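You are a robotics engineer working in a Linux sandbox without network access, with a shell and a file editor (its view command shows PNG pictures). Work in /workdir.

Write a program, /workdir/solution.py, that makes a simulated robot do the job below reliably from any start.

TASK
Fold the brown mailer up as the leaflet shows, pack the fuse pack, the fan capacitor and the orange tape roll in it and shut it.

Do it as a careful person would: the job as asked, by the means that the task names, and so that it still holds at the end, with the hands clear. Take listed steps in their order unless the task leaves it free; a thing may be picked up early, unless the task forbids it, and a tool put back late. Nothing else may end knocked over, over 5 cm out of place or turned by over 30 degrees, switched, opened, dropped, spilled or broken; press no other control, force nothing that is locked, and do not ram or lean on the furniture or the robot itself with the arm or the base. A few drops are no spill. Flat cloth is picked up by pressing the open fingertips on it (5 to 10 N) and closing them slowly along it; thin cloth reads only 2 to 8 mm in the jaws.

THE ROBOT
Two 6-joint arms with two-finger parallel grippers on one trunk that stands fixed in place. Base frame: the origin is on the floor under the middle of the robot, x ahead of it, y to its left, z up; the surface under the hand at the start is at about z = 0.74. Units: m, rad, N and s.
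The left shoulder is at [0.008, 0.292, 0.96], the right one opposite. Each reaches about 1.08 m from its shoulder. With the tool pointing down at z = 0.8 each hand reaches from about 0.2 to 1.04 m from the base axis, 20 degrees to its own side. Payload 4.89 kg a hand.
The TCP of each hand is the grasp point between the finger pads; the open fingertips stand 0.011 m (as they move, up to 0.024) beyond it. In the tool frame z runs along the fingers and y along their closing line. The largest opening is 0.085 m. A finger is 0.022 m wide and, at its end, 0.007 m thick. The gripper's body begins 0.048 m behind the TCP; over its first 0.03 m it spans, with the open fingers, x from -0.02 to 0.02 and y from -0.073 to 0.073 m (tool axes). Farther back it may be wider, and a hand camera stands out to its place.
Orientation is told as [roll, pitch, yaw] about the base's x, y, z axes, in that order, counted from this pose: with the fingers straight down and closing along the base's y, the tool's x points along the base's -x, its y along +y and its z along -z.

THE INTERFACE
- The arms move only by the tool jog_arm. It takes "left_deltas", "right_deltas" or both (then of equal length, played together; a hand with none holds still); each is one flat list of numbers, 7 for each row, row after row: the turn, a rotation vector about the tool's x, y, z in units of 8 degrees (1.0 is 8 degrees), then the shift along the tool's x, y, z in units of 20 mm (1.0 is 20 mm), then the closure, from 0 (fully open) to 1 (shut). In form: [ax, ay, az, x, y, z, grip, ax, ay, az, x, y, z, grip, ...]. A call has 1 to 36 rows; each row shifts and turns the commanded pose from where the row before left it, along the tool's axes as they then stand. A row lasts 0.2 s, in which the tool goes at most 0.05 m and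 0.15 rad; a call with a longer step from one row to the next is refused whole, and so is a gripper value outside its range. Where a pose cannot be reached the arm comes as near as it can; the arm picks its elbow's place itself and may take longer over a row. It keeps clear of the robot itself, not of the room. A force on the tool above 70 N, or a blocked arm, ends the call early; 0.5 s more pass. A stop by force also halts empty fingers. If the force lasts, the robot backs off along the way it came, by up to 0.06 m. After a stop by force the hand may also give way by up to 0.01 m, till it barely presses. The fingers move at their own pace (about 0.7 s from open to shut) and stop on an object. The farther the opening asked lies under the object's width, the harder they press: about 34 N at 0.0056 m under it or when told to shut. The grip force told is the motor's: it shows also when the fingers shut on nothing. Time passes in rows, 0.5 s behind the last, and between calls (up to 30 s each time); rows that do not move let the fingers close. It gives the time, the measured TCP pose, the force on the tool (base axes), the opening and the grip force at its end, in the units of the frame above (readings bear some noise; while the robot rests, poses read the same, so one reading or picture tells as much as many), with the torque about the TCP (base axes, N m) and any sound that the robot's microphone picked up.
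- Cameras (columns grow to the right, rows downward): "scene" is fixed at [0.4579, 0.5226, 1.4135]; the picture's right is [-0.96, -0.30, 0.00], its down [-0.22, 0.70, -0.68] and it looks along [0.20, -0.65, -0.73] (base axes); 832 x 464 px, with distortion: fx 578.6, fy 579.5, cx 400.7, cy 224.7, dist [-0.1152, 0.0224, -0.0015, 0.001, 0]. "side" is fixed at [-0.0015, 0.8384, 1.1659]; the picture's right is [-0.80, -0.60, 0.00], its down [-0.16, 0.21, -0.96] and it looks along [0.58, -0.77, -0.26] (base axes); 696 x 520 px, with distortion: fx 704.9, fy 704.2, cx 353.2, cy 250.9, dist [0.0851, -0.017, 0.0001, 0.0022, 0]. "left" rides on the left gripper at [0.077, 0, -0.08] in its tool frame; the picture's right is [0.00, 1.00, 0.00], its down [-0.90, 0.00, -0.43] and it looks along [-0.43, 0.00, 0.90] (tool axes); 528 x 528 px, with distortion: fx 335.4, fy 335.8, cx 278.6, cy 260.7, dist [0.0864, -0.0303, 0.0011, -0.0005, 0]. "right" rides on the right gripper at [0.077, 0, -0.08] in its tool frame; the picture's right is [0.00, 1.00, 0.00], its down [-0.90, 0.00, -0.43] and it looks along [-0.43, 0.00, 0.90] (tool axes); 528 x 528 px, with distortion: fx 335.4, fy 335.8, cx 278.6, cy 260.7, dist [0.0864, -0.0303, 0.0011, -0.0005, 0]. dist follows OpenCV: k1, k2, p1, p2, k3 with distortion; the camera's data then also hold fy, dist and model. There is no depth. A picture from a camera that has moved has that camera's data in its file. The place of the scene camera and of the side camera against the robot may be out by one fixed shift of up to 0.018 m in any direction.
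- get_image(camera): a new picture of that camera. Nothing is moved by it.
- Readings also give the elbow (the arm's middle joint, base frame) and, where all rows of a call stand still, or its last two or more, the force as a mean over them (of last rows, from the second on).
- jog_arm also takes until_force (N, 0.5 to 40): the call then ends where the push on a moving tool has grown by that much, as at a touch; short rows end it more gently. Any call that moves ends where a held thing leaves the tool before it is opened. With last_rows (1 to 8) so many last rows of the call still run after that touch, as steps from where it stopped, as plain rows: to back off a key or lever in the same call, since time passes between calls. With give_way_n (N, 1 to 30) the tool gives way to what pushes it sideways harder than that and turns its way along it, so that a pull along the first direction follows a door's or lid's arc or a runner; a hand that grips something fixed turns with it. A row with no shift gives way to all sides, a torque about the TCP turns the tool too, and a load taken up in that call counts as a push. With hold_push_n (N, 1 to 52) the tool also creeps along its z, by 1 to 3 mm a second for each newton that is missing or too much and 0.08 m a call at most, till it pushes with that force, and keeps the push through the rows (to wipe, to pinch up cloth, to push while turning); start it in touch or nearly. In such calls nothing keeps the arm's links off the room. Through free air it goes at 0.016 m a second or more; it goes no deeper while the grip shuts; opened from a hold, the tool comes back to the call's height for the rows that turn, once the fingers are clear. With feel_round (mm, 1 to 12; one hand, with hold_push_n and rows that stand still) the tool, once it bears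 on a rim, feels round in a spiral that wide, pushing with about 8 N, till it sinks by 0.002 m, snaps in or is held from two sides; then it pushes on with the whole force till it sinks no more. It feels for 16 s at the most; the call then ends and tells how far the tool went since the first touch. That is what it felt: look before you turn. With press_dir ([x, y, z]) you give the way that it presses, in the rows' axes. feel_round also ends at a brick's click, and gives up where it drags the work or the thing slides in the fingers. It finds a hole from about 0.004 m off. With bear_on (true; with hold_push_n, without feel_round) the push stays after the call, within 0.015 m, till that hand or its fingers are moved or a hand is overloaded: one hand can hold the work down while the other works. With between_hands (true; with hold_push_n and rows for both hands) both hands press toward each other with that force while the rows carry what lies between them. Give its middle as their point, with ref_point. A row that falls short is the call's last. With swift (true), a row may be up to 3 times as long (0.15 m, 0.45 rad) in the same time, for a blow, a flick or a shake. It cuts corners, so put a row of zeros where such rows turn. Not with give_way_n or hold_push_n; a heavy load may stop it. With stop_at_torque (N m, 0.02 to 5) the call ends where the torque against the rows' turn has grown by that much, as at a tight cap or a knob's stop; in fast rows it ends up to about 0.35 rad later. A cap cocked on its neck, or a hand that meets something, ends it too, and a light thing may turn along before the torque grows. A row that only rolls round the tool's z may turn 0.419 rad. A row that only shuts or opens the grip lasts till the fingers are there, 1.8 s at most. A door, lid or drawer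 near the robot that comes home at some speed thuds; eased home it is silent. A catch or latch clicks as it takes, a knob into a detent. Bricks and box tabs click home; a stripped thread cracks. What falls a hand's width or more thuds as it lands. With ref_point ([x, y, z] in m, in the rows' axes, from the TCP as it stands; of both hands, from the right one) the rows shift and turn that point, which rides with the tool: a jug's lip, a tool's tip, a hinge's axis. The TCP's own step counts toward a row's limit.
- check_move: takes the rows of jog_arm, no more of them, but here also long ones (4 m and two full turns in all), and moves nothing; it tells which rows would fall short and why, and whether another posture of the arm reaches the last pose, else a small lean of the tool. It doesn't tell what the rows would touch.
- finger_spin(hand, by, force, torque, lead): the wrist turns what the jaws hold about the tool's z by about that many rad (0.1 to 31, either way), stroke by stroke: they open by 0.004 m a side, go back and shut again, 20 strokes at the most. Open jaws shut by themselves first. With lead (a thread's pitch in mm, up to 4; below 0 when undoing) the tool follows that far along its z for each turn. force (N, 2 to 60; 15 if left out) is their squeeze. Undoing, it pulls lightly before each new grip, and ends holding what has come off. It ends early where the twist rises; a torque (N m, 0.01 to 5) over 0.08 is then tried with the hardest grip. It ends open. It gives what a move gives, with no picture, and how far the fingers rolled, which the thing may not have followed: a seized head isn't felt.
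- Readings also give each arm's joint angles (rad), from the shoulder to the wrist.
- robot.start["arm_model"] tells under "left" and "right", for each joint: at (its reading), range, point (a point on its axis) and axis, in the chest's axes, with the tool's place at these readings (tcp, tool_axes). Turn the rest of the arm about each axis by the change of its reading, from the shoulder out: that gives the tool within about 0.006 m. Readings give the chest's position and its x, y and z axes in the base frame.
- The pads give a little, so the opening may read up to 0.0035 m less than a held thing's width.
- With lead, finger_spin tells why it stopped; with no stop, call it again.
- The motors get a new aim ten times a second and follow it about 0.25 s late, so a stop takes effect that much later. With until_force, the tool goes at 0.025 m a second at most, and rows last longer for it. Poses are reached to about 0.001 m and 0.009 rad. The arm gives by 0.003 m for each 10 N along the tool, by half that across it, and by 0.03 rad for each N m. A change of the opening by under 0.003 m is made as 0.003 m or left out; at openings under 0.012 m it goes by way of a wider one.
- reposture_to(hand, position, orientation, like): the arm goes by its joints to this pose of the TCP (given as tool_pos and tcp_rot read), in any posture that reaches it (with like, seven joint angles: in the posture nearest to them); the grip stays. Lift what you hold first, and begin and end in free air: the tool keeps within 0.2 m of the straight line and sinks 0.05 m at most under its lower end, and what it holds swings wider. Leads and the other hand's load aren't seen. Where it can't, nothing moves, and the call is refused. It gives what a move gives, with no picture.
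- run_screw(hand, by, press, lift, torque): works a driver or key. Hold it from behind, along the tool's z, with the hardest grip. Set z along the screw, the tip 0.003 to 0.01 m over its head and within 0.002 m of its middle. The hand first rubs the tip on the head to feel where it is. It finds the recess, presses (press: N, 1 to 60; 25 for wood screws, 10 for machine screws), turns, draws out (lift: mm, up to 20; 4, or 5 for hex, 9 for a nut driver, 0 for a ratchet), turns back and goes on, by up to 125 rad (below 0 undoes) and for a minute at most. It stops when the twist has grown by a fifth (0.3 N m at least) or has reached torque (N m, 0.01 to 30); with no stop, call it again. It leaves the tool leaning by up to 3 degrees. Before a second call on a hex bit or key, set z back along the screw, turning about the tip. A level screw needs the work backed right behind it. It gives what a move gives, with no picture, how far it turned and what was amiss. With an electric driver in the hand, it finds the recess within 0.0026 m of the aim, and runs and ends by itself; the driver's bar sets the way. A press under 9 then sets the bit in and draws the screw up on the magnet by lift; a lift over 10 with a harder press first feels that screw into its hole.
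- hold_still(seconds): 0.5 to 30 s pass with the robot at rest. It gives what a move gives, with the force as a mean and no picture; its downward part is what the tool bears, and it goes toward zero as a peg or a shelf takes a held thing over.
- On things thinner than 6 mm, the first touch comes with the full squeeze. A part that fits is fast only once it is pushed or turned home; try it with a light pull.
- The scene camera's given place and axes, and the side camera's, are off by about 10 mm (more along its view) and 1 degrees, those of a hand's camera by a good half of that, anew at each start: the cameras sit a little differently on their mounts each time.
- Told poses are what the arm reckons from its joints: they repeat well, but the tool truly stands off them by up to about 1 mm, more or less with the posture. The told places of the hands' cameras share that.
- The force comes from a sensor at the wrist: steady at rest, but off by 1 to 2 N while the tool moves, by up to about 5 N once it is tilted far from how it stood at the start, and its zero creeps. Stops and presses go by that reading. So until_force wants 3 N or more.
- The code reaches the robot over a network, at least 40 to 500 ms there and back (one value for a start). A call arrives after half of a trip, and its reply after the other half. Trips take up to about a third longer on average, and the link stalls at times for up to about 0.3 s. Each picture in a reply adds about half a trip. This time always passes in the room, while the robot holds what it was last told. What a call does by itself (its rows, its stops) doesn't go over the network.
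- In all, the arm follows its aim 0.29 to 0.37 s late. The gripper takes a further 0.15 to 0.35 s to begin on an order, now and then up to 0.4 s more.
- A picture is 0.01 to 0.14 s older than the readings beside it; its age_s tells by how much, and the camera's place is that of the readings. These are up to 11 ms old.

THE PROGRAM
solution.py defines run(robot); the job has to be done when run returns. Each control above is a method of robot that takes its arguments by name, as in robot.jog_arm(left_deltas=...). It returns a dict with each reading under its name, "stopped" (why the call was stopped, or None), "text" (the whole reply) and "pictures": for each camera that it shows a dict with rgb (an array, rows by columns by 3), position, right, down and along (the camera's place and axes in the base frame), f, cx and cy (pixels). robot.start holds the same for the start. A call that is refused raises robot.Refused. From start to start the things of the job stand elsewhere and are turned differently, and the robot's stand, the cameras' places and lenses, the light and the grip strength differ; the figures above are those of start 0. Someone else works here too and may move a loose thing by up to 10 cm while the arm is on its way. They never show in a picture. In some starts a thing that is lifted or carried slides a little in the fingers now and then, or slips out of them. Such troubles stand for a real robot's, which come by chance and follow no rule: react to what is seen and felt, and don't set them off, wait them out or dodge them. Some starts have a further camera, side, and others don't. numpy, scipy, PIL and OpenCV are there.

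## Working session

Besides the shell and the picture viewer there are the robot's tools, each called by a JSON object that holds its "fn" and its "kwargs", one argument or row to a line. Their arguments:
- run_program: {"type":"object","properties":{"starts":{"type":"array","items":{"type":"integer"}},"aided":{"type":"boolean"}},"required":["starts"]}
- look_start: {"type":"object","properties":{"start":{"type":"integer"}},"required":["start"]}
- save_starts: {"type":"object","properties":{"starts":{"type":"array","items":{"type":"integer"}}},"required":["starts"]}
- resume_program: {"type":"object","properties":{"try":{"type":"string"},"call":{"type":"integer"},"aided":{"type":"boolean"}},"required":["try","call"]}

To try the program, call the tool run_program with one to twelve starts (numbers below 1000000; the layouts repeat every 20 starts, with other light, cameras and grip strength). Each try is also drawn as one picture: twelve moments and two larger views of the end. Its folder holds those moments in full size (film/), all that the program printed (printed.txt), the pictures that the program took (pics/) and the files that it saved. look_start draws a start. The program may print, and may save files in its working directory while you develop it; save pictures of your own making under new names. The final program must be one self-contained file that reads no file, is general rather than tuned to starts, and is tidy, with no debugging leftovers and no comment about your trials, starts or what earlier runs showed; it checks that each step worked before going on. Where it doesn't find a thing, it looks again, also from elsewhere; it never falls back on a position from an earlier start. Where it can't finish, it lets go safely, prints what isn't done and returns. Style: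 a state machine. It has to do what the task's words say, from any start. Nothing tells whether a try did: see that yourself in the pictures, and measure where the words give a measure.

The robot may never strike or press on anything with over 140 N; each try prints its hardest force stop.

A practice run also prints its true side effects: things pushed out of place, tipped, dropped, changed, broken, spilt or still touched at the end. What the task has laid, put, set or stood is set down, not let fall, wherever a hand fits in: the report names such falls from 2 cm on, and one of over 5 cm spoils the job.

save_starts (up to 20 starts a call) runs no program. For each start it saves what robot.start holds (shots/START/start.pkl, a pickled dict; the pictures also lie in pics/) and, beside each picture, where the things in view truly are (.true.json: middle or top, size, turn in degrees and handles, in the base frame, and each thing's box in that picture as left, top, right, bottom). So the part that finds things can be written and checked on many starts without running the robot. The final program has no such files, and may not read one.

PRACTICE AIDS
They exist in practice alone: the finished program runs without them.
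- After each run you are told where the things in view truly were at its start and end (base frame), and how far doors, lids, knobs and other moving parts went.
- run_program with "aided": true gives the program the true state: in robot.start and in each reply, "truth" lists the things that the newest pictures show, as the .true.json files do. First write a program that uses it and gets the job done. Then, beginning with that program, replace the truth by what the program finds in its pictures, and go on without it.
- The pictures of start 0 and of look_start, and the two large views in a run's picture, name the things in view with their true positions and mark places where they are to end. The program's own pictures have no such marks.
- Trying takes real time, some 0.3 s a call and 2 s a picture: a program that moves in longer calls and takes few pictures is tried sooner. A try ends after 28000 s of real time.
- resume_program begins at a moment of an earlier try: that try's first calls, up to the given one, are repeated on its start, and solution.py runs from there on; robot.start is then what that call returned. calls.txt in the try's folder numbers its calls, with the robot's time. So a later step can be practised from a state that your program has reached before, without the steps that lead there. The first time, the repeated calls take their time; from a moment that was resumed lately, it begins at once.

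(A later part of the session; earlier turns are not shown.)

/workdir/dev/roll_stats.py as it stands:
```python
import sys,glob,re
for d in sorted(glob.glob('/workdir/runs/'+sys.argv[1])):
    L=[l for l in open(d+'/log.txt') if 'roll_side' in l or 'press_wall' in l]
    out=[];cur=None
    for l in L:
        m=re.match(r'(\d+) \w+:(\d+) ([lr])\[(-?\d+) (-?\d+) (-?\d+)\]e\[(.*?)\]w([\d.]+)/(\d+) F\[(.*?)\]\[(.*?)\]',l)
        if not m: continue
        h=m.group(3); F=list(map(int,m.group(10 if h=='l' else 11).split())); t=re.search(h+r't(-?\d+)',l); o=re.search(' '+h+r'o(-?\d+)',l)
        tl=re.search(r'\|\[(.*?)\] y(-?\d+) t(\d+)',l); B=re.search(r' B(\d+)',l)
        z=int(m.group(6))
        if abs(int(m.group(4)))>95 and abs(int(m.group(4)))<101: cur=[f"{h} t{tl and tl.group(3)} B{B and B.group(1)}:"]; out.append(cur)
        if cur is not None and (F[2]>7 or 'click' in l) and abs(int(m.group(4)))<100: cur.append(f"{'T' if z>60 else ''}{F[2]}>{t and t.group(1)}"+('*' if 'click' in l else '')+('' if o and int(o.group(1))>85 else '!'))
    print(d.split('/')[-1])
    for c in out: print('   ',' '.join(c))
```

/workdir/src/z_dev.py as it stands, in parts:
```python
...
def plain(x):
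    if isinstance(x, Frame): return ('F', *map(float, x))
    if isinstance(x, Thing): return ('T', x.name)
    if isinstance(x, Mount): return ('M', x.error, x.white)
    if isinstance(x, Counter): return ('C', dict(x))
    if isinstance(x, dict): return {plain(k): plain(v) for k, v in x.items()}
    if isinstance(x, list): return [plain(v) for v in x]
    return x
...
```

{"fn": "run_program", "kwargs": {
  "starts": [56,57,42,49,41,51,44,46],
  "aided": true
}}

```text
start 56: the program crashed; ended at 462 s after 221 calls; force stops 0; side effects: none; picture: runs/048_start56/film.png
truly, at the start (base frame, m): brown mailer middle [0.709, 0.093, 0.741], turned -180.0 degrees; fuse pack middle [0.682, 0.312, 0.749], turned -17.0 degrees; brown mailer inside top [0.709, 0.089, 0.743], turned -180.0 degrees; fan capacitor middle [0.896, -0.429, 0.749], turned -145.0 degrees; orange tape roll middle [0.64, -0.308, 0.749], turned -117.0 degrees; brown mailer right front ear middle [0.595, 0.181, 0.741], turned to -0.0 degrees (shut 90.0, open 0.0); brown mailer front wall middle [0.709, 0.183, 0.741], turned to -0.0 degrees (shut 90.0, open 0.0); brown mailer right outer wall middle [0.579, 0.092, 0.741], turned to -0.0 degrees (shut 90.0, open 0.0); brown mailer right wall top middle [0.539, 0.092, 0.741], turned to 0.0 degrees (shut 90.0, open 0.0); brown mailer right inner wall middle [0.5, 0.092, 0.741], turned to 0.0 degrees (shut 90.0, open 0.0); brown mailer right back ear middle [0.596, 0.003, 0.741], turned to 0.0 degrees (shut 90.0, open 0.0); brown mailer left front ear middle [0.823, 0.183, 0.741], turned to -0.0 degrees (shut 90.0, open 0.0); brown mailer back wall middle [0.71, 0.002, 0.741], turned to -0.0 degrees (shut 90.0, open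 0.0); brown mailer left outer wall middle [0.839, 0.094, 0.741], turned to -0.0 degrees (shut 90.0, open 0.0); brown mailer left back ear middle [0.824, 0.005, 0.741], turned to 0.0 degrees (shut 90.0, open 0.0); brown mailer left wall top middle [0.879, 0.094, 0.741], turned to 0.0 degrees (shut 90.0, open 0.0)
truly, at the end (base frame, m): brown mailer middle [0.584, 0.0, 0.741], turned -90.0 degrees; fuse pack middle [0.716, 0.335, 0.749], turned -90.0 degrees; brown mailer inside top [0.588, 0.0, 0.743], turned -90.0 degrees; fan capacitor middle [0.896, -0.429, 0.749], turned -145.0 degrees; orange tape roll middle [0.565, -0.044, 0.752], turned -113.0 degrees; brown mailer left lid wing middle [0.653, 0.109, 0.864], turned to 0.2 degrees (shut 90.0, open 0.0); brown mailer right lid wing middle [0.653, -0.109, 0.864], turned to 0.3 degrees (shut 90.0, open 0.0); brown mailer right wall top middle [0.584, -0.09, 0.814], turned to 92.4 degrees (shut 90.0, open 0.0); brown mailer left wall top middle [0.584, 0.09, 0.814], turned to 93.4 degrees (shut 90.0, open 0.0); brown mailer right front ear middle [0.554, -0.09, 0.777], turned to 89.5 degrees (shut 90.0, open 0.0); brown mailer left front ear middle [0.554, 0.09, 0.777], turned to 90.0 degrees (shut 90.0, open 0.0); brown mailer left outer wall middle [0.584, 0.094, 0.778], turned to 89.7 degrees (shut 90.0, open 0.0); brown mailer right outer wall middle [0.584, -0.094, 0.778], turned to 89.6 degrees (shut 90.0, open 0.0); brown mailer right inner wall middle [0.584, -0.086, 0.778], turned to 87.1 degrees (shut 90.0, open 0.0); brown mailer left inner wall middle [0.584, 0.086, 0.778], turned to 86.0 degrees (shut 90.0, open 0.0); brown mailer left back ear middle [0.614, 0.09, 0.777], turned to 89.9 degrees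 (shut 90.0, open 0.0)
truly, parts that move: brown mailer right front ear turns from 90 (shut) to 0 (open) degrees: -0 at the start, -0 to 168.5 on the way, 89.5 at the end; brown mailer front wall turns from 90 (shut) to 0 (open) degrees: -0 at the start, -0 to 119.4 on the way, 89.9 at the end; brown mailer right outer wall turns from 90 (shut) to 0 (open) degrees: -0 at the start, -0.7 to 90.5 on the way, 89.6 at the end; brown mailer right wall top turns from 90 (shut) to 0 (open) degrees: 0 at the start, 0 to 99.1 on the way, 92.4 at the end; brown mailer right inner wall turns from 90 (shut) to 0 (open) degrees: 0 at the start, 0 to 110.6 on the way, 87.1 at the end; brown mailer right back ear turns from 90 (shut) to 0 (open) degrees: 0 at the start, -74.7 to 158.9 on the way, 89.5 at the end; brown mailer left front ear turns from 90 (shut) to 0 (open) degrees: -0 at the start, -0 to 170.1 on the way, 90 at the end; brown mailer back wall turns from 90 (shut) to 0 (open) degrees: -0 at the start, -0 to 161.7 on the way, 89.2 at the end
Traceback (most recent call last):
  File "solution.py", line 1441, in run
    try: j.run(first)
         ~~~~~^^^^^^^
  File "solution.py", line 752, in run
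    self.enter(state)  #DEV
    ~~~~~~~~~~^^^^^^^
  File "solution.py", line 1433, in enter
    pickle.dump(d, open(f'state_{rb.n:03d}.pkl', 'wb'))
    ~~~~~~~~~~~^^^^^^^^^^^^^^^^^^^^^^^^^^^^^^^^^^^^^^^^
_pickle.PicklingError: Can't pickle <class '<run_path>.Thing'>: import of module '<run_path>' failed

start 57: the program crashed; ended at 449 s after 212 calls; force stops 0; side effects: none; picture: runs/048_start57/film.png
truly, at the start (base frame, m): brown mailer middle [0.615, -0.096, 0.741], turned -104.0 degrees; fuse pack middle [0.694, 0.281, 0.749], turned 144.0 degrees; brown mailer inside top [0.619, -0.097, 0.743], turned -104.0 degrees; fan capacitor middle [0.779, -0.33, 0.749], turned -91.0 degrees; orange tape roll middle [0.846, -0.447, 0.749], turned -113.0 degrees; brown mailer left wall top middle [0.655, 0.069, 0.741], turned to 0.0 degrees (shut 90.0, open 0.0); brown mailer left inner wall middle [0.664, 0.107, 0.741], turned to 0.0 degrees (shut 90.0, open 0.0); brown mailer left outer wall middle [0.645, 0.03, 0.741], turned to -0.0 degrees (shut 90.0, open 0.0); brown mailer left front ear middle [0.555, 0.036, 0.741], turned to -0.0 degrees (shut 90.0, open 0.0); brown mailer left back ear middle [0.728, -0.006, 0.741], turned to 0.0 degrees (shut 90.0, open 0.0); brown mailer right inner wall middle [0.565, -0.299, 0.741], turned to 0.0 degrees (shut 90.0, open 0.0); brown mailer front wall middle [0.527, -0.075, 0.741], turned to -0.0 degrees (shut 90.0, open 0.0); brown mailer right wall top middle [0.575, -0.261, 0.741], turned to 0.0 degrees (shut 90.0, open 0.0); brown mailer left lid wing middle [0.814, -0.032, 0.741], turned to 0.0 degrees (shut 90.0, open 0.0); brown mailer back wall middle [0.703, -0.117, 0.741], turned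 to -0.0 degrees (shut 90.0, open 0.0); brown mailer right outer wall middle [0.584, -0.222, 0.741], turned to -0.0 degrees (shut 90.0, open 0.0)
truly, at the end (base frame, m): brown mailer middle [0.582, 0.001, 0.741], turned -90.0 degrees; fuse pack middle [0.724, 0.329, 0.749], turned 90.0 degrees; brown mailer inside top [0.586, 0.001, 0.743], turned -90.0 degrees; fan capacitor middle [0.769, -0.36, 0.749], turned -90.0 degrees; orange tape roll middle [0.563, -0.043, 0.752], turned -106.0 degrees; brown mailer left lid wing middle [0.651, 0.11, 0.864], turned to 0.1 degrees (shut 90.0, open 0.0); brown mailer right lid wing middle [0.651, -0.108, 0.864], turned to 0.4 degrees (shut 90.0, open 0.0); brown mailer left wall top middle [0.581, 0.091, 0.814], turned to 93.2 degrees (shut 90.0, open 0.0); brown mailer right wall top middle [0.582, -0.089, 0.814], turned to 92.5 degrees (shut 90.0, open 0.0); brown mailer left front ear middle [0.551, 0.091, 0.777], turned to 89.5 degrees (shut 90.0, open 0.0); brown mailer right front ear middle [0.552, -0.089, 0.777], turned to 89.5 degrees (shut 90.0, open 0.0); brown mailer left outer wall middle [0.581, 0.094, 0.778], turned to 89.6 degrees (shut 90.0, open 0.0); brown mailer right outer wall middle [0.582, -0.093, 0.778], turned to 89.6 degrees (shut 90.0, open 0.0); brown mailer left inner wall middle [0.581, 0.087, 0.778], turned to 86.2 degrees (shut 90.0, open 0.0); brown mailer right inner wall middle [0.582, -0.086, 0.778], turned to 86.9 degrees (shut 90.0, open 0.0); brown mailer left back ear middle [0.612, 0.091, 0.777], turned to 89.5 degrees (shut 90.0, open 0.0)
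truly, parts that move: brown mailer left wall top turns from 90 (shut) to 0 (open) degrees: 0 at the start, 0 to 99.1 on the way, 93.2 at the end; brown mailer left inner wall turns from 90 (shut) to 0 (open) degrees: 0 at the start, 0 to 110.1 on the way, 86.2 at the end; brown mailer left outer wall turns from 90 (shut) to 0 (open) degrees: -0 at the start, -2.1 to 90.5 on the way, 89.6 at the end; brown mailer left front ear turns from 90 (shut) to 0 (open) degrees: -0 at the start, -0 to 166.5 on the way, 89.5 at the end; brown mailer left back ear turns from 90 (shut) to 0 (open) degrees: 0 at the start, -75 to 170.9 on the way, 89.5 at the end; brown mailer right inner wall turns from 90 (shut) to 0 (open) degrees: 0 at the start, 0 to 109.8 on the way, 86.9 at the end; brown mailer front wall turns from 90 (shut) to 0 (open) degrees: -0 at the start, -0.1 to 119.2 on the way, 89.8 at the end; brown mailer right wall top turns from 90 (shut) to 0 (open) degrees: 0 at the start, 0 to 98.8 on the way, 92.5 at the end
Traceback (most recent call last):
  File "solution.py", line 1441, in run
    try: j.run(first)
         ~~~~~^^^^^^^
  File "solution.py", line 752, in run
    self.enter(state)  #DEV
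    ~~~~~~~~~~^^^^^^^
  File "solution.py", line 1433, in enter
    pickle.dump(d, open(f'state_{rb.n:03d}.pkl', 'wb'))
    ~~~~~~~~~~~^^^^^^^^^^^^^^^^^^^^^^^^^^^^^^^^^^^^^^^^
_pickle.PicklingError: Can't pickle <class '<run_path>.Thing'>: import of module '<run_path>' failed

start 42: the program crashed; ended at 444 s after 201 calls; force stops 0; side effects: none; picture: runs/048_start42/film.png
truly, at the start (base frame, m): brown mailer middle [0.622, -0.076, 0.741], turned -67.0 degrees; fuse pack middle [0.741, 0.404, 0.749], turned -167.0 degrees; brown mailer inside top [0.626, -0.075, 0.743], turned -67.0 degrees; fan capacitor middle [0.609, -0.319, 0.749], turned 147.0 degrees; orange tape roll middle [0.833, -0.351, 0.749], turned -52.0 degrees; brown mailer left inner wall middle [0.541, 0.116, 0.741], turned to 0.0 degrees (shut 90.0, open 0.0); brown mailer left wall top middle [0.556, 0.08, 0.741], turned to 0.0 degrees (shut 90.0, open 0.0); brown mailer right inner wall middle [0.704, -0.269, 0.741], turned to 0.0 degrees (shut 90.0, open 0.0); brown mailer left outer wall middle [0.572, 0.043, 0.741], turned to -0.0 degrees (shut 90.0, open 0.0); brown mailer left back ear middle [0.66, 0.063, 0.741], turned to 0.0 degrees (shut 90.0, open 0.0); brown mailer right wall top middle [0.689, -0.233, 0.741], turned to 0.0 degrees (shut 90.0, open 0.0); brown mailer right outer wall middle [0.673, -0.196, 0.741], turned to -0.0 degrees (shut 90.0, open 0.0); brown mailer right front ear middle [0.585, -0.216, 0.741], turned to -0.0 degrees (shut 90.0, open 0.0); brown mailer left lid wing middle [0.745, 0.094, 0.741], turned to 0.0 degrees (shut 90.0, open 0.0); brown mailer left front ear middle [0.496, -0.006, 0.741], turned to -0.0 degrees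 (shut 90.0, open 0.0); brown mailer right back ear middle [0.749, -0.147, 0.741], turned to 0.0 degrees (shut 90.0, open 0.0)
truly, at the end (base frame, m): brown mailer middle [0.559, 0.001, 0.741], turned -90.0 degrees; fuse pack middle [0.741, 0.404, 0.749], turned -167.0 degrees; brown mailer inside top [0.563, 0.001, 0.743], turned -90.0 degrees; fan capacitor middle [0.685, -0.4, 0.749], turned 90.0 degrees; orange tape roll middle [0.542, -0.043, 0.752], turned -46.0 degrees; brown mailer left lid wing middle [0.628, 0.11, 0.864], turned to 0.0 degrees (shut 90.0, open 0.0); brown mailer right lid wing middle [0.629, -0.108, 0.864], turned to 0.6 degrees (shut 90.0, open 0.0); brown mailer left wall top middle [0.559, 0.091, 0.814], turned to 93.4 degrees (shut 90.0, open 0.0); brown mailer right wall top middle [0.559, -0.089, 0.814], turned to 92.4 degrees (shut 90.0, open 0.0); brown mailer left front ear middle [0.529, 0.091, 0.777], turned to 89.9 degrees (shut 90.0, open 0.0); brown mailer left outer wall middle [0.559, 0.094, 0.778], turned to 89.7 degrees (shut 90.0, open 0.0); brown mailer right front ear middle [0.529, -0.089, 0.777], turned to 89.5 degrees (shut 90.0, open 0.0); brown mailer right outer wall middle [0.559, -0.093, 0.778], turned to 89.6 degrees (shut 90.0, open 0.0); brown mailer left inner wall middle [0.559, 0.087, 0.778], turned to 86.1 degrees (shut 90.0, open 0.0); brown mailer right inner wall middle [0.559, -0.086, 0.778], turned to 87.0 degrees (shut 90.0, open 0.0); brown mailer left back ear middle [0.589, 0.091, 0.777], turned to 89.9 degrees (shut 90.0, open 0.0)
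truly, parts that move: brown mailer left inner wall turns from 90 (shut) to 0 (open) degrees: 0 at the start, 0 to 109.5 on the way, 86.1 at the end; brown mailer left wall top turns from 90 (shut) to 0 (open) degrees: 0 at the start, 0 to 99.1 on the way, 93.4 at the end; brown mailer right inner wall turns from 90 (shut) to 0 (open) degrees: 0 at the start, 0 to 99.4 on the way, 87 at the end; brown mailer left outer wall turns from 90 (shut) to 0 (open) degrees: -0 at the start, -2.3 to 90.5 on the way, 89.7 at the end; brown mailer left back ear turns from 90 (shut) to 0 (open) degrees: 0 at the start, -75.4 to 169.2 on the way, 89.9 at the end; brown mailer right wall top turns from 90 (shut) to 0 (open) degrees: 0 at the start, 0 to 98.2 on the way, 92.4 at the end; brown mailer right outer wall turns from 90 (shut) to 0 (open) degrees: -0 at the start, -1.7 to 90.4 on the way, 89.6 at the end; brown mailer right front ear turns from 90 (shut) to 0 (open) degrees: -0 at the start, -0 to 168.1 on the way, 89.5 at the end
Traceback (most recent call last):
  File "solution.py", line 1441, in run
    try: j.run(first)
         ~~~~~^^^^^^^
  File "solution.py", line 752, in run
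    self.enter(state)  #DEV
    ~~~~~~~~~~^^^^^^^
  File "solution.py", line 1433, in enter
    pickle.dump(d, open(f'state_{rb.n:03d}.pkl', 'wb'))
    ~~~~~~~~~~~^^^^^^^^^^^^^^^^^^^^^^^^^^^^^^^^^^^^^^^^
_pickle.PicklingError: Can't pickle <class '<run_path>.Thing'>: import of module '<run_path>' failed

start 49: the program crashed; ended at 443 s after 218 calls; force stops 0; side effects: none; picture: runs/048_start49/film.png
truly, at the start (base frame, m): brown mailer middle [0.584, 0.033, 0.741], turned -26.0 degrees; fuse pack middle [0.667, 0.463, 0.749], turned 42.0 degrees; brown mailer inside top [0.585, 0.037, 0.743], turned -26.0 degrees; fan capacitor middle [0.828, -0.185, 0.749], turned -125.0 degrees; orange tape roll middle [0.588, -0.248, 0.749], turned 116.0 degrees; brown mailer right front ear middle [0.646, -0.097, 0.741], turned to -0.0 degrees (shut 90.0, open 0.0); brown mailer left lid wing middle [0.566, 0.242, 0.741], turned to 0.0 degrees (shut 90.0, open 0.0); brown mailer tuck flap middle [0.701, 0.27, 0.741], turned to -0.0 degrees (shut 90.0, open 0.0); brown mailer lid middle [0.664, 0.194, 0.741], turned to -0.0 degrees (shut 90.0, open 0.0); brown mailer left back ear middle [0.521, 0.164, 0.741], turned to 0.0 degrees (shut 90.0, open 0.0); brown mailer right inner wall middle [0.771, -0.06, 0.741], turned to 0.0 degrees (shut 90.0, open 0.0); brown mailer right wall top middle [0.736, -0.042, 0.741], turned to 0.0 degrees (shut 90.0, open 0.0); brown mailer back wall middle [0.624, 0.115, 0.741], turned to -0.0 degrees (shut 90.0, open 0.0); brown mailer front wall middle [0.543, -0.047, 0.741], turned to -0.0 degrees (shut 90.0, open 0.0); brown mailer right outer wall middle [0.7, -0.025, 0.741], turned to -0.0 degrees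 (shut 90.0, open 0.0); brown mailer right lid wing middle [0.761, 0.145, 0.741], turned to 0.0 degrees (shut 90.0, open 0.0)
truly, at the end (base frame, m): brown mailer middle [0.559, 0.0, 0.741], turned -89.0 degrees; fuse pack middle [0.667, 0.463, 0.749], turned 42.0 degrees; brown mailer inside top [0.563, 0.0, 0.743], turned -89.0 degrees; fan capacitor middle [0.799, -0.272, 0.749], turned -90.0 degrees; orange tape roll middle [0.539, -0.045, 0.752], turned 112.0 degrees; brown mailer left lid wing middle [0.628, 0.11, 0.864], turned to 0.0 degrees (shut 90.0, open 0.0); brown mailer right lid wing middle [0.63, -0.108, 0.864], turned to 0.6 degrees (shut 90.0, open 0.0); brown mailer right wall top middle [0.56, -0.09, 0.814], turned to 92.4 degrees (shut 90.0, open 0.0); brown mailer left wall top middle [0.558, 0.09, 0.814], turned to 93.2 degrees (shut 90.0, open 0.0); brown mailer right front ear middle [0.53, -0.09, 0.777], turned to 89.5 degrees (shut 90.0, open 0.0); brown mailer left front ear middle [0.528, 0.09, 0.777], turned to 89.9 degrees (shut 90.0, open 0.0); brown mailer right outer wall middle [0.56, -0.094, 0.778], turned to 89.6 degrees (shut 90.0, open 0.0); brown mailer left outer wall middle [0.558, 0.094, 0.778], turned to 89.7 degrees (shut 90.0, open 0.0); brown mailer right inner wall middle [0.56, -0.086, 0.778], turned to 87.0 degrees (shut 90.0, open 0.0); brown mailer left inner wall middle [0.558, 0.086, 0.778], turned to 86.2 degrees (shut 90.0, open 0.0); brown mailer right back ear middle [0.59, -0.09, 0.777], turned to 89.5 degrees (shut 90.0, open 0.0)
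truly, parts that move: brown mailer right front ear turns from 90 (shut) to 0 (open) degrees: -0 at the start, -0 to 170.4 on the way, 89.5 at the end; brown mailer left lid wing turns from 90 (shut) to 0 (open) degrees: 0 at the start, 0 to 0.1 on the way, 0 at the end; brown mailer tuck flap turns from 90 (shut) to 0 (open) degrees: -0 at the start, -1.1 to -0 on the way, -1 at the end; brown mailer lid turns from 90 (shut) to 0 (open) degrees: -0 at the start, -41.5 to 1.4 on the way, -16 at the end; brown mailer left back ear turns from 90 (shut) to 0 (open) degrees: 0 at the start, -76 to 167.7 on the way, 89.9 at the end; brown mailer right inner wall turns from 90 (shut) to 0 (open) degrees: 0 at the start, 0 to 107.2 on the way, 87 at the end; brown mailer right wall top turns from 90 (shut) to 0 (open) degrees: 0 at the start, 0 to 98.8 on the way, 92.4 at the end; brown mailer back wall turns from 90 (shut) to 0 (open) degrees: -0 at the start, -0 to 162 on the way, 89.2 at the end
Traceback (most recent call last):
  File "solution.py", line 1441, in run
    try: j.run(first)
         ~~~~~^^^^^^^
  File "solution.py", line 752, in run
    self.enter(state)  #DEV
    ~~~~~~~~~~^^^^^^^
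  File "solution.py", line 1433, in enter
    pickle.dump(d, open(f'state_{rb.n:03d}.pkl', 'wb'))
    ~~~~~~~~~~~^^^^^^^^^^^^^^^^^^^^^^^^^^^^^^^^^^^^^^^^
_pickle.PicklingError: Can't pickle <class '<run_path>.Thing'>: import of module '<run_path>' failed

start 41: the program crashed; ended at 490 s after 222 calls; force stops 0; side effects: none; picture: runs/048_start41/film.png
truly, at the start (base frame, m): brown mailer middle [0.628, -0.195, 0.741], turned -19.0 degrees; fuse pack middle [0.643, 0.265, 0.749], turned 113.0 degrees; brown mailer inside top [0.629, -0.191, 0.743], turned -19.0 degrees; fan capacitor middle [0.528, -0.42, 0.749], turned -110.0 degrees; orange tape roll middle [0.855, -0.376, 0.749], turned 70.0 degrees; brown mailer left lid wing middle [0.582, 0.009, 0.741], turned to 0.0 degrees (shut 90.0, open 0.0); brown mailer tuck flap middle [0.713, 0.056, 0.741], turned to -0.0 degrees (shut 90.0, open 0.0); brown mailer front wall middle [0.599, -0.281, 0.741], turned to 0.0 degrees (shut 90.0, open 0.0); brown mailer left back ear middle [0.549, -0.074, 0.741], turned to 0.0 degrees (shut 90.0, open 0.0); brown mailer lid middle [0.685, -0.025, 0.741], turned to -0.0 degrees (shut 90.0, open 0.0); brown mailer left front ear middle [0.492, -0.243, 0.741], turned to -0.0 degrees (shut 90.0, open 0.0); brown mailer right front ear middle [0.708, -0.316, 0.741], turned to -0.0 degrees (shut 90.0, open 0.0); brown mailer back wall middle [0.657, -0.109, 0.741], turned to -0.0 degrees (shut 90.0, open 0.0); brown mailer left wall top middle [0.467, -0.141, 0.741], turned to -0.0 degrees (shut 90.0, open 0.0); brown mailer left inner wall middle [0.43, -0.128, 0.741], turned to -0.0 degrees (shut 90.0, open 0.0); brown mailer left outer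 wall middle [0.505, -0.154, 0.741], turned to -0.0 degrees (shut 90.0, open 0.0)
truly, at the end (base frame, m): brown mailer middle [0.561, 0.0, 0.741], turned -90.0 degrees; fuse pack middle [0.692, 0.33, 0.749], turned 90.0 degrees; brown mailer inside top [0.565, 0.0, 0.743], turned -90.0 degrees; fan capacitor middle [0.53, -0.483, 0.749], turned -90.0 degrees; orange tape roll middle [0.54, -0.043, 0.752], turned 74.0 degrees; brown mailer left lid wing middle [0.631, 0.11, 0.864], turned to 0.1 degrees (shut 90.0, open 0.0); brown mailer right lid wing middle [0.631, -0.109, 0.864], turned to 0.3 degrees (shut 90.0, open 0.0); brown mailer left wall top middle [0.561, 0.091, 0.814], turned to 93.3 degrees (shut 90.0, open 0.0); brown mailer right wall top middle [0.561, -0.09, 0.814], turned to 92.6 degrees (shut 90.0, open 0.0); brown mailer left front ear middle [0.531, 0.09, 0.777], turned to 89.9 degrees (shut 90.0, open 0.0); brown mailer left outer wall middle [0.561, 0.094, 0.778], turned to 89.7 degrees (shut 90.0, open 0.0); brown mailer right front ear middle [0.531, -0.09, 0.777], turned to 89.5 degrees (shut 90.0, open 0.0); brown mailer right outer wall middle [0.561, -0.093, 0.778], turned to 89.6 degrees (shut 90.0, open 0.0); brown mailer left inner wall middle [0.561, 0.087, 0.778], turned to 86.1 degrees (shut 90.0, open 0.0); brown mailer right inner wall middle [0.561, -0.086, 0.778], turned to 86.8 degrees (shut 90.0, open 0.0); brown mailer left back ear middle [0.592, 0.091, 0.777], turned to 89.8 degrees (shut 90.0, open 0.0)
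truly, parts that move: brown mailer left lid wing turns from 90 (shut) to 0 (open) degrees: 0 at the start, 0 to 0.1 on the way, 0.1 at the end; brown mailer tuck flap turns from 90 (shut) to 0 (open) degrees: -0 at the start, -1.1 to -0 on the way, -1.1 at the end; brown mailer front wall turns from 90 (shut) to 0 (open) degrees: 0 at the start, -4 to 119.9 on the way, 89.9 at the end; brown mailer left back ear turns from 90 (shut) to 0 (open) degrees: 0 at the start, -76.1 to 167.4 on the way, 89.8 at the end; brown mailer lid turns from 90 (shut) to 0 (open) degrees: -0 at the start, -41.2 to 1.6 on the way, -15.8 at the end; brown mailer left front ear turns from 90 (shut) to 0 (open) degrees: -0 at the start, -0 to 169.8 on the way, 89.9 at the end; brown mailer right front ear turns from 90 (shut) to 0 (open) degrees: -0 at the start, -0 to 170.9 on the way, 89.5 at the end; brown mailer back wall turns from 90 (shut) to 0 (open) degrees: -0 at the start, -0 to 162 on the way, 89.3 at the end
Traceback (most recent call last):
  File "solution.py", line 1441, in run
    try: j.run(first)
         ~~~~~^^^^^^^
  File "solution.py", line 752, in run
    self.enter(state)  #DEV
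    ~~~~~~~~~~^^^^^^^
  File "solution.py", line 1433, in enter
    pickle.dump(d, open(f'state_{rb.n:03d}.pkl', 'wb'))
    ~~~~~~~~~~~^^^^^^^^^^^^^^^^^^^^^^^^^^^^^^^^^^^^^^^^
_pickle.PicklingError: Can't pickle <class '<run_path>.Thing'>: import of module '<run_path>' failed

start 51: the program crashed; ended at 466 s after 233 calls; force stops 0; side effects: none; picture: runs/048_start51/film.png
truly, at the start (base frame, m): brown mailer middle [0.649, 0.153, 0.741], turned 146.0 degrees; fuse pack middle [0.709, 0.355, 0.749], turned 87.0 degrees; brown mailer inside top [0.647, 0.15, 0.743], turned 146.0 degrees; fan capacitor middle [0.631, -0.259, 0.749], turned -57.0 degrees; orange tape roll middle [0.712, -0.324, 0.749], turned 170.0 degrees; brown mailer right front ear middle [0.604, 0.29, 0.741], turned to -0.0 degrees (shut 90.0, open 0.0); brown mailer left lid wing middle [0.641, -0.056, 0.741], turned to 0.0 degrees (shut 90.0, open 0.0); brown mailer right wall top middle [0.508, 0.247, 0.741], turned to 0.0 degrees (shut 90.0, open 0.0); brown mailer right outer wall middle [0.541, 0.225, 0.741], turned to -0.0 degrees (shut 90.0, open 0.0); brown mailer right inner wall middle [0.476, 0.269, 0.741], turned to 0.0 degrees (shut 90.0, open 0.0); brown mailer tuck flap middle [0.502, -0.067, 0.741], turned to -0.0 degrees (shut 90.0, open 0.0); brown mailer front wall middle [0.7, 0.228, 0.741], turned to -0.0 degrees (shut 90.0, open 0.0); brown mailer right back ear middle [0.505, 0.142, 0.741], turned to 0.0 degrees (shut 90.0, open 0.0); brown mailer lid middle [0.55, 0.004, 0.741], turned to -0.0 degrees (shut 90.0, open 0.0); brown mailer left back ear middle [0.695, 0.016, 0.741], turned to 0.0 degrees (shut 90.0, open 0.0); brown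 mailer back wall middle [0.599, 0.078, 0.741], turned to -0.0 degrees (shut 90.0, open 0.0)
truly, at the end (base frame, m): brown mailer middle [0.559, 0.0, 0.741], turned -90.0 degrees; fuse pack middle [0.709, 0.355, 0.749], turned 87.0 degrees; brown mailer inside top [0.563, 0.0, 0.743], turned -90.0 degrees; fan capacitor middle [0.677, -0.436, 0.749], turned -90.0 degrees; orange tape roll middle [0.539, -0.042, 0.752], turned 164.0 degrees; brown mailer left lid wing middle [0.629, 0.109, 0.864], turned to 0.1 degrees (shut 90.0, open 0.0); brown mailer right lid wing middle [0.629, -0.109, 0.864], turned to 0.6 degrees (shut 90.0, open 0.0); brown mailer left wall top middle [0.559, 0.09, 0.814], turned to 93.2 degrees (shut 90.0, open 0.0); brown mailer right wall top middle [0.56, -0.09, 0.814], turned to 92.5 degrees (shut 90.0, open 0.0); brown mailer left front ear middle [0.529, 0.09, 0.777], turned to 89.9 degrees (shut 90.0, open 0.0); brown mailer right front ear middle [0.53, -0.09, 0.777], turned to 89.5 degrees (shut 90.0, open 0.0); brown mailer left outer wall middle [0.559, 0.094, 0.778], turned to 89.7 degrees (shut 90.0, open 0.0); brown mailer right outer wall middle [0.56, -0.093, 0.778], turned to 89.6 degrees (shut 90.0, open 0.0); brown mailer left inner wall middle [0.559, 0.086, 0.778], turned to 86.2 degrees (shut 90.0, open 0.0); brown mailer right inner wall middle [0.56, -0.086, 0.778], turned to 86.9 degrees (shut 90.0, open 0.0); brown mailer left back ear middle [0.59, 0.09, 0.777], turned to 89.9 degrees (shut 90.0, open 0.0)
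truly, parts that move: brown mailer right front ear turns from 90 (shut) to 0 (open) degrees: -0 at the start, -0 to 168.9 on the way, 89.5 at the end; brown mailer left lid wing turns from 90 (shut) to 0 (open) degrees: 0 at the start, 0 to 0.1 on the way, 0.1 at the end; brown mailer right wall top turns from 90 (shut) to 0 (open) degrees: 0 at the start, 0 to 98.3 on the way, 92.5 at the end; brown mailer right outer wall turns from 90 (shut) to 0 (open) degrees: -0 at the start, -0.7 to 90.4 on the way, 89.6 at the end; brown mailer right inner wall turns from 90 (shut) to 0 (open) degrees: 0 at the start, 0 to 104 on the way, 86.9 at the end; brown mailer tuck flap turns from 90 (shut) to 0 (open) degrees: -0 at the start, -1 to -0 on the way, -0.9 at the end; brown mailer front wall turns from 90 (shut) to 0 (open) degrees: -0 at the start, -1 to 119.5 on the way, 90 at the end; brown mailer right back ear turns from 90 (shut) to 0 (open) degrees: 0 at the start, -76 to 159.6 on the way, 89.5 at the end
Traceback (most recent call last):
  File "solution.py", line 1441, in run
    try: j.run(first)
         ~~~~~^^^^^^^
  File "solution.py", line 752, in run
    self.enter(state)  #DEV
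    ~~~~~~~~~~^^^^^^^
  File "solution.py", line 1433, in enter
    pickle.dump(d, open(f'state_{rb.n:03d}.pkl', 'wb'))
    ~~~~~~~~~~~^^^^^^^^^^^^^^^^^^^^^^^^^^^^^^^^^^^^^^^^
_pickle.PicklingError: Can't pickle <class '<run_path>.Thing'>: import of module '<run_path>' failed

start 44: the program crashed; ended at 500 s after 225 calls; force stops 0; side effects: none; picture: runs/048_start44/film.png
truly, at the start (base frame, m): brown mailer middle [0.534, -0.019, 0.741], turned -142.0 degrees; fuse pack middle [0.615, 0.219, 0.749], turned 114.0 degrees; brown mailer inside top [0.536, -0.022, 0.743], turned -142.0 degrees; fan capacitor middle [0.631, -0.372, 0.749], turned 77.0 degrees; orange tape roll middle [0.58, -0.285, 0.749], turned 131.0 degrees; brown mailer left front ear middle [0.568, 0.121, 0.741], turned to -0.0 degrees (shut 90.0, open 0.0); brown mailer left outer wall middle [0.636, 0.061, 0.741], turned to -0.0 degrees (shut 90.0, open 0.0); brown mailer left wall top middle [0.667, 0.086, 0.741], turned to 0.0 degrees (shut 90.0, open 0.0); brown mailer left inner wall middle [0.698, 0.111, 0.741], turned to 0.0 degrees (shut 90.0, open 0.0); brown mailer front wall middle [0.478, 0.052, 0.741], turned to 0.0 degrees (shut 90.0, open 0.0); brown mailer left back ear middle [0.679, -0.018, 0.741], turned to 0.0 degrees (shut 90.0, open 0.0); brown mailer right lid wing middle [0.559, -0.227, 0.741], turned to 0.0 degrees (shut 90.0, open 0.0); brown mailer back wall middle [0.59, -0.09, 0.741], turned to -0.0 degrees (shut 90.0, open 0.0); brown mailer right back ear middle [0.5, -0.16, 0.741], turned to 0.0 degrees (shut 90.0, open 0.0); brown mailer left lid wing middle [0.73, -0.092, 0.741], turned to 0.0 degrees (shut 90.0, open 0.0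); brown mailer right front ear middle [0.389, -0.02, 0.741], turned to -0.0 degrees (shut 90.0, open 0.0)
truly, at the end (base frame, m): brown mailer middle [0.562, 0.0, 0.741], turned -90.0 degrees; fuse pack middle [0.692, 0.329, 0.749], turned 91.0 degrees; brown mailer inside top [0.566, 0.001, 0.743], turned -90.0 degrees; fan capacitor middle [0.684, -0.38, 0.749], turned 90.0 degrees; orange tape roll middle [0.542, -0.044, 0.752], turned 134.0 degrees; brown mailer left lid wing middle [0.63, 0.11, 0.864], turned to 0.1 degrees (shut 90.0, open 0.0); brown mailer right lid wing middle [0.631, -0.108, 0.864], turned to 0.8 degrees (shut 90.0, open 0.0); brown mailer left wall top middle [0.561, 0.091, 0.814], turned to 93.4 degrees (shut 90.0, open 0.0); brown mailer right wall top middle [0.562, -0.09, 0.814], turned to 91.9 degrees (shut 90.0, open 0.0); brown mailer left front ear middle [0.531, 0.09, 0.777], turned to 90.0 degrees (shut 90.0, open 0.0); brown mailer left outer wall middle [0.561, 0.094, 0.778], turned to 89.7 degrees (shut 90.0, open 0.0); brown mailer right front ear middle [0.532, -0.09, 0.777], turned to 89.5 degrees (shut 90.0, open 0.0); brown mailer right outer wall middle [0.562, -0.093, 0.778], turned to 89.6 degrees (shut 90.0, open 0.0); brown mailer left inner wall middle [0.561, 0.087, 0.778], turned to 86.0 degrees (shut 90.0, open 0.0); brown mailer right inner wall middle [0.562, -0.086, 0.778], turned to 87.6 degrees (shut 90.0, open 0.0); brown mailer left back ear middle [0.591, 0.091, 0.776], turned to 90.0 degrees (shut 90.0, open 0.0)
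truly, parts that move: brown mailer left front ear turns from 90 (shut) to 0 (open) degrees: -0 at the start, -0 to 171.3 on the way, 90 at the end; brown mailer left outer wall turns from 90 (shut) to 0 (open) degrees: -0 at the start, -2.6 to 90.5 on the way, 89.7 at the end; brown mailer left wall top turns from 90 (shut) to 0 (open) degrees: 0 at the start, 0 to 98.8 on the way, 93.4 at the end; brown mailer left inner wall turns from 90 (shut) to 0 (open) degrees: 0 at the start, 0 to 107.8 on the way, 86 at the end; brown mailer front wall turns from 90 (shut) to 0 (open) degrees: 0 at the start, -0.5 to 119.3 on the way, 89.8 at the end; brown mailer left back ear turns from 90 (shut) to 0 (open) degrees: 0 at the start, -78.8 to 168.8 on the way, 90 at the end; brown mailer right lid wing turns from 90 (shut) to 0 (open) degrees: 0 at the start, 0 to 0.8 on the way, 0.8 at the end; brown mailer back wall turns from 90 (shut) to 0 (open) degrees: -0 at the start, -0 to 163.4 on the way, 90.6 at the end
Traceback (most recent call last):
  File "solution.py", line 1441, in run
    try: j.run(first)
         ~~~~~^^^^^^^
  File "solution.py", line 752, in run
    self.enter(state)  #DEV
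    ~~~~~~~~~~^^^^^^^
  File "solution.py", line 1433, in enter
    pickle.dump(d, open(f'state_{rb.n:03d}.pkl', 'wb'))
    ~~~~~~~~~~~^^^^^^^^^^^^^^^^^^^^^^^^^^^^^^^^^^^^^^^^
_pickle.PicklingError: Can't pickle <class '<run_path>.Thing'>: import of module '<run_path>' failed

start 46: the program crashed; ended at 413 s after 201 calls; force stops 0; side effects: none; picture: runs/048_start46/film.png
truly, at the start (base frame, m): brown mailer middle [0.635, -0.009, 0.741], turned -72.0 degrees; fuse pack middle [0.781, 0.279, 0.749], turned -42.0 degrees; brown mailer inside top [0.638, -0.008, 0.743], turned -72.0 degrees; fan capacitor middle [0.832, -0.19, 0.749], turned -21.0 degrees; orange tape roll middle [0.762, -0.342, 0.749], turned 136.0 degrees; brown mailer right inner wall middle [0.701, -0.208, 0.741], turned to 0.0 degrees (shut 90.0, open 0.0); brown mailer right wall top middle [0.688, -0.17, 0.741], turned to 0.0 degrees (shut 90.0, open 0.0); brown mailer right front ear middle [0.586, -0.146, 0.741], turned to -0.0 degrees (shut 90.0, open 0.0); brown mailer right outer wall middle [0.676, -0.133, 0.741], turned to -0.0 degrees (shut 90.0, open 0.0); brown mailer left inner wall middle [0.568, 0.189, 0.741], turned to 0.0 degrees (shut 90.0, open 0.0); brown mailer left wall top middle [0.581, 0.152, 0.741], turned to 0.0 degrees (shut 90.0, open 0.0); brown mailer left outer wall middle [0.593, 0.114, 0.741], turned to -0.0 degrees (shut 90.0, open 0.0); brown mailer left front ear middle [0.514, 0.071, 0.741], turned to -0.0 degrees (shut 90.0, open 0.0); brown mailer left back ear middle [0.683, 0.127, 0.741], turned to 0.0 degrees (shut 90.0, open 0.0); brown mailer right back ear middle [0.755, -0.089, 0.741], turned to 0.0 degrees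 (shut 90.0, open 0.0); brown mailer front wall middle [0.549, -0.038, 0.741], turned to -0.0 degrees (shut 90.0, open 0.0)
truly, at the end (base frame, m): brown mailer middle [0.588, 0.001, 0.741], turned -90.0 degrees; fuse pack middle [0.781, 0.279, 0.749], turned -42.0 degrees; brown mailer inside top [0.592, 0.001, 0.743], turned -90.0 degrees; fan capacitor middle [0.855, -0.272, 0.749], turned -90.0 degrees; orange tape roll middle [0.568, -0.042, 0.752], turned 134.0 degrees; brown mailer left lid wing middle [0.657, 0.11, 0.864], turned to 0.1 degrees (shut 90.0, open 0.0); brown mailer right lid wing middle [0.657, -0.108, 0.864], turned to 0.4 degrees (shut 90.0, open 0.0); brown mailer left wall top middle [0.587, 0.091, 0.814], turned to 93.4 degrees (shut 90.0, open 0.0); brown mailer right wall top middle [0.588, -0.089, 0.814], turned to 92.8 degrees (shut 90.0, open 0.0); brown mailer left front ear middle [0.557, 0.091, 0.777], turned to 89.9 degrees (shut 90.0, open 0.0); brown mailer right front ear middle [0.558, -0.089, 0.777], turned to 89.5 degrees (shut 90.0, open 0.0); brown mailer left outer wall middle [0.587, 0.094, 0.778], turned to 89.7 degrees (shut 90.0, open 0.0); brown mailer right outer wall middle [0.588, -0.093, 0.778], turned to 89.6 degrees (shut 90.0, open 0.0); brown mailer left inner wall middle [0.587, 0.087, 0.778], turned to 86.0 degrees (shut 90.0, open 0.0); brown mailer right inner wall middle [0.588, -0.086, 0.778], turned to 86.7 degrees (shut 90.0, open 0.0); brown mailer left back ear middle [0.618, 0.091, 0.777], turned to 89.8 degrees (shut 90.0, open 0.0)
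truly, parts that move: brown mailer right inner wall turns from 90 (shut) to 0 (open) degrees: 0 at the start, 0 to 109.1 on the way, 86.7 at the end; brown mailer right wall top turns from 90 (shut) to 0 (open) degrees: 0 at the start, 0 to 99 on the way, 92.8 at the end; brown mailer right front ear turns from 90 (shut) to 0 (open) degrees: -0 at the start, -0 to 170.1 on the way, 89.5 at the end; brown mailer right outer wall turns from 90 (shut) to 0 (open) degrees: -0 at the start, -0.9 to 90.4 on the way, 89.6 at the end; brown mailer left inner wall turns from 90 (shut) to 0 (open) degrees: 0 at the start, 0 to 109.4 on the way, 86 at the end; brown mailer left wall top turns from 90 (shut) to 0 (open) degrees: 0 at the start, 0 to 99 on the way, 93.4 at the end; brown mailer left outer wall turns from 90 (shut) to 0 (open) degrees: -0 at the start, -2.2 to 90.5 on the way, 89.7 at the end; brown mailer left front ear turns from 90 (shut) to 0 (open) degrees: -0 at the start, -0 to 168.4 on the way, 89.9 at the end
Traceback (most recent call last):
  File "solution.py", line 1441, in run
    try: j.run(first)
         ~~~~~^^^^^^^
  File "solution.py", line 752, in run
    self.enter(state)  #DEV
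    ~~~~~~~~~~^^^^^^^
  File "solution.py", line 1433, in enter
    pickle.dump(d, open(f'state_{rb.n:03d}.pkl', 'wb'))
    ~~~~~~~~~~~^^^^^^^^^^^^^^^^^^^^^^^^^^^^^^^^^^^^^^^^
_pickle.PicklingError: Can't pickle <class '<run_path>.Thing'>: import of module '<run_path>' failed
```

```bash
cd /workdir; sed -i "s/if isinstance(x, Counter): return ('C', dict(x))/if isinstance(x, Counter): return ('C', {str(k): v for k, v in x.items()})/" src/z_dev.py; python3 dev/roll_stats.py '048*' | paste -sd' ' | sed 's/048_/\n/g; s/  */ /g'; grep -h 'in hand' runs/048*/log.txt | cut -d' ' -f6 | paste -sd' '; for s in 56 44; do grep -E 'crease_back_wall:|bend_flap|straighten' runs/048_start$s/log.txt | head -16 | sed -E 's/^[0-9]+ (\w\w\w)\w+:[0-9]+.*F(\[.*\]\[.*\]) F/\1 \2 F/' | cut -c1-100; done
```

```text
start41 r t0 B89: 15>82* T33>94 T47>94 l t1 BNone: 21>75 24>80* T30>94 
start42 r t0 B89: 0>80* 14>81 T30>94 l t0 BNone: 20>78 24>80* T30>94 
start44 r t1 B91: 24>72 28>80* T30>94 T46>94 l t1 BNone: 11>81* T31>94 T47>94 
start46 r t0 B88: 14>81* T32>94 T45>94 l t1 BNone: 17>80* T29>94 T45>94 
start49 r t0 B88: 20>80* T32>94 T46>94 l t1 BNone: 20>74 9>82* T33>94 
start51 r t0 B88: 7>80* T31>94 T47>94 l t1 BNone: 7>81* T30>94 
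start56 r t1 B87: 20>80* T30>94 l t1 BNone: 9>81* T30>94 T44>94 
start57 r t0 B88: 16>81* T30>94 T46>94 l t1 BNone: 19>74 26>80* T31>94
-0.5 -0.5 0.0 0.5 -3.5 -2.0 -2.0 -3.5
cre [-1 -1 0][0 0 0] F50 B64 |[1 -2 2] y0 t0 
cre [-4 -10 0][6 11 7] F51 B139 L-7 rbe-5 |[1 -6 1] y0 t0 
cre [-5 -10 -1][9 12 15] F51 B142 L-12 rbe-11 |[1 -6 1] y0 t0 
cre [-6 -9 0][10 8 23] F51 B145 L-16 rbe-17 |[1 -6 1] y0 t0 
cre [-3 -10 0][11 8 28] F51 B148 L-20 rbe-24 |[1 -6 1] y0 t0 
cre [-6 -9 0][12 7 34] F51 B150 L-24 rbe-30 |[1 -6 1] y0 t0 
cre [-5 -8 0][11 6 39] F51 B153 L-28 rbe-40 |[1 -6 1] y0 t0 
cre [0 -1 0][0 0 0] F50 B92 L-17 rbe-37 |[1 -2 2] y0 t0 
cre [0 -2 0][0 0 0] F90 B89 L-17 lbe-37 rbe-37 |[1 -1 2] y0 t0 
ben [0 0 0][1 -2 1] F89 B78 L-17 rbe159 |[0 1 2] y0 t0 
ben [0 -1 0][0 0 0] F89 B78 lbe-36 rbe90 |[1 0 2] y0 t0 
ben [-1 -2 0][1 1 0] F89 B79 lbe-35 rfe168 rbe90 |[1 0 2] y0 t1 
ben [0 -2 0][0 0 0] F89 B79 lbe-35 rfe96 rbe90 |[1 0 2] y0 t0 
str [0 -1 0][0 0 0] F89 B79 L-17 lbe-35 rfe96 rbe90 |[1 0 2] y0 t1 
str [-1 -5 0][2 6 3] F91 B93 L-10 lbe-35 rfe96 rbe90 |[1 -3 2] y-1 t1 
str [0 -2 0][0 0 0] F89 B91 L-14 lbe-35 rfe96 |[1 0 2] y0 t0 
cre [2 0 0][-6 1 -3] F50 B65 |[-1 0 2] y0 t0 
cre [-3 -10 4][4 14 8] F51 B140 L-8 rbe-6 |[-2 -5 1] y0 t0 
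cre [-2 -10 2][5 12 14] F51 B143 L-13 rbe-13 |[-2 -5 1] y0 t0 
cre [-2 -9 2][7 11 22] F51 B146 L-17 rbe-20 |[-2 -5 1] y0 t0 
cre [-4 -8 2][9 9 29] F51 B149 L-22 rbe-28 |[-2 -5 1] y0 t0 
cre [-2 -9 1][8 9 33] F51 B152 L-26 rbe-36 |[-2 -5 1] y0 t0 
cre [-3 -10 3][8 5 34] F51 B156 L-32 lbe-51 rbe-51 |[-2 -5 1] y0 t0 
cre [-4 -8 1][9 2 33] F51 B162 L-42 lbe-74 rbe-74 |[-2 -5 1] y0 t0 
cre [-3 -7 0][9 0 42] F51 B163 L-43 lbe-79 rbe-79 |[-2 -5 1] y0 t0 
cre [1 0 1][-5 1 -1] F50 B96 L-21 rbe-44 |[-1 0 2] y0 t0 
cre [1 -1 0][-5 1 -2] F90 B93 L-21 lbe-44 rbe-44 |[-1 1 2] y0 t0 
ben [1 1 0][-1 1 3] F90 B79 L-20 rbe159 |[-1 1 2] y0 t0 
ben [1 0 -1][-3 2 2] F90 B80 lbe-43 rbe90 |[-1 1 2] y0 t0 
ben [0 -1 0][-4 2 0] F90 B80 lbe-43 rfe172 rbe90 |[-1 0 2] y0 t0 
ben [1 0 -1][-4 1 1] F90 B80 lbe-43 rfe98 rbe90 |[-1 0 2] y0 t0 
str [1 0 -1][-5 1 -2] F90 B80 L-20 lbe-43 rfe98 rbe90 |[-1 1 2] y0 t0 
```

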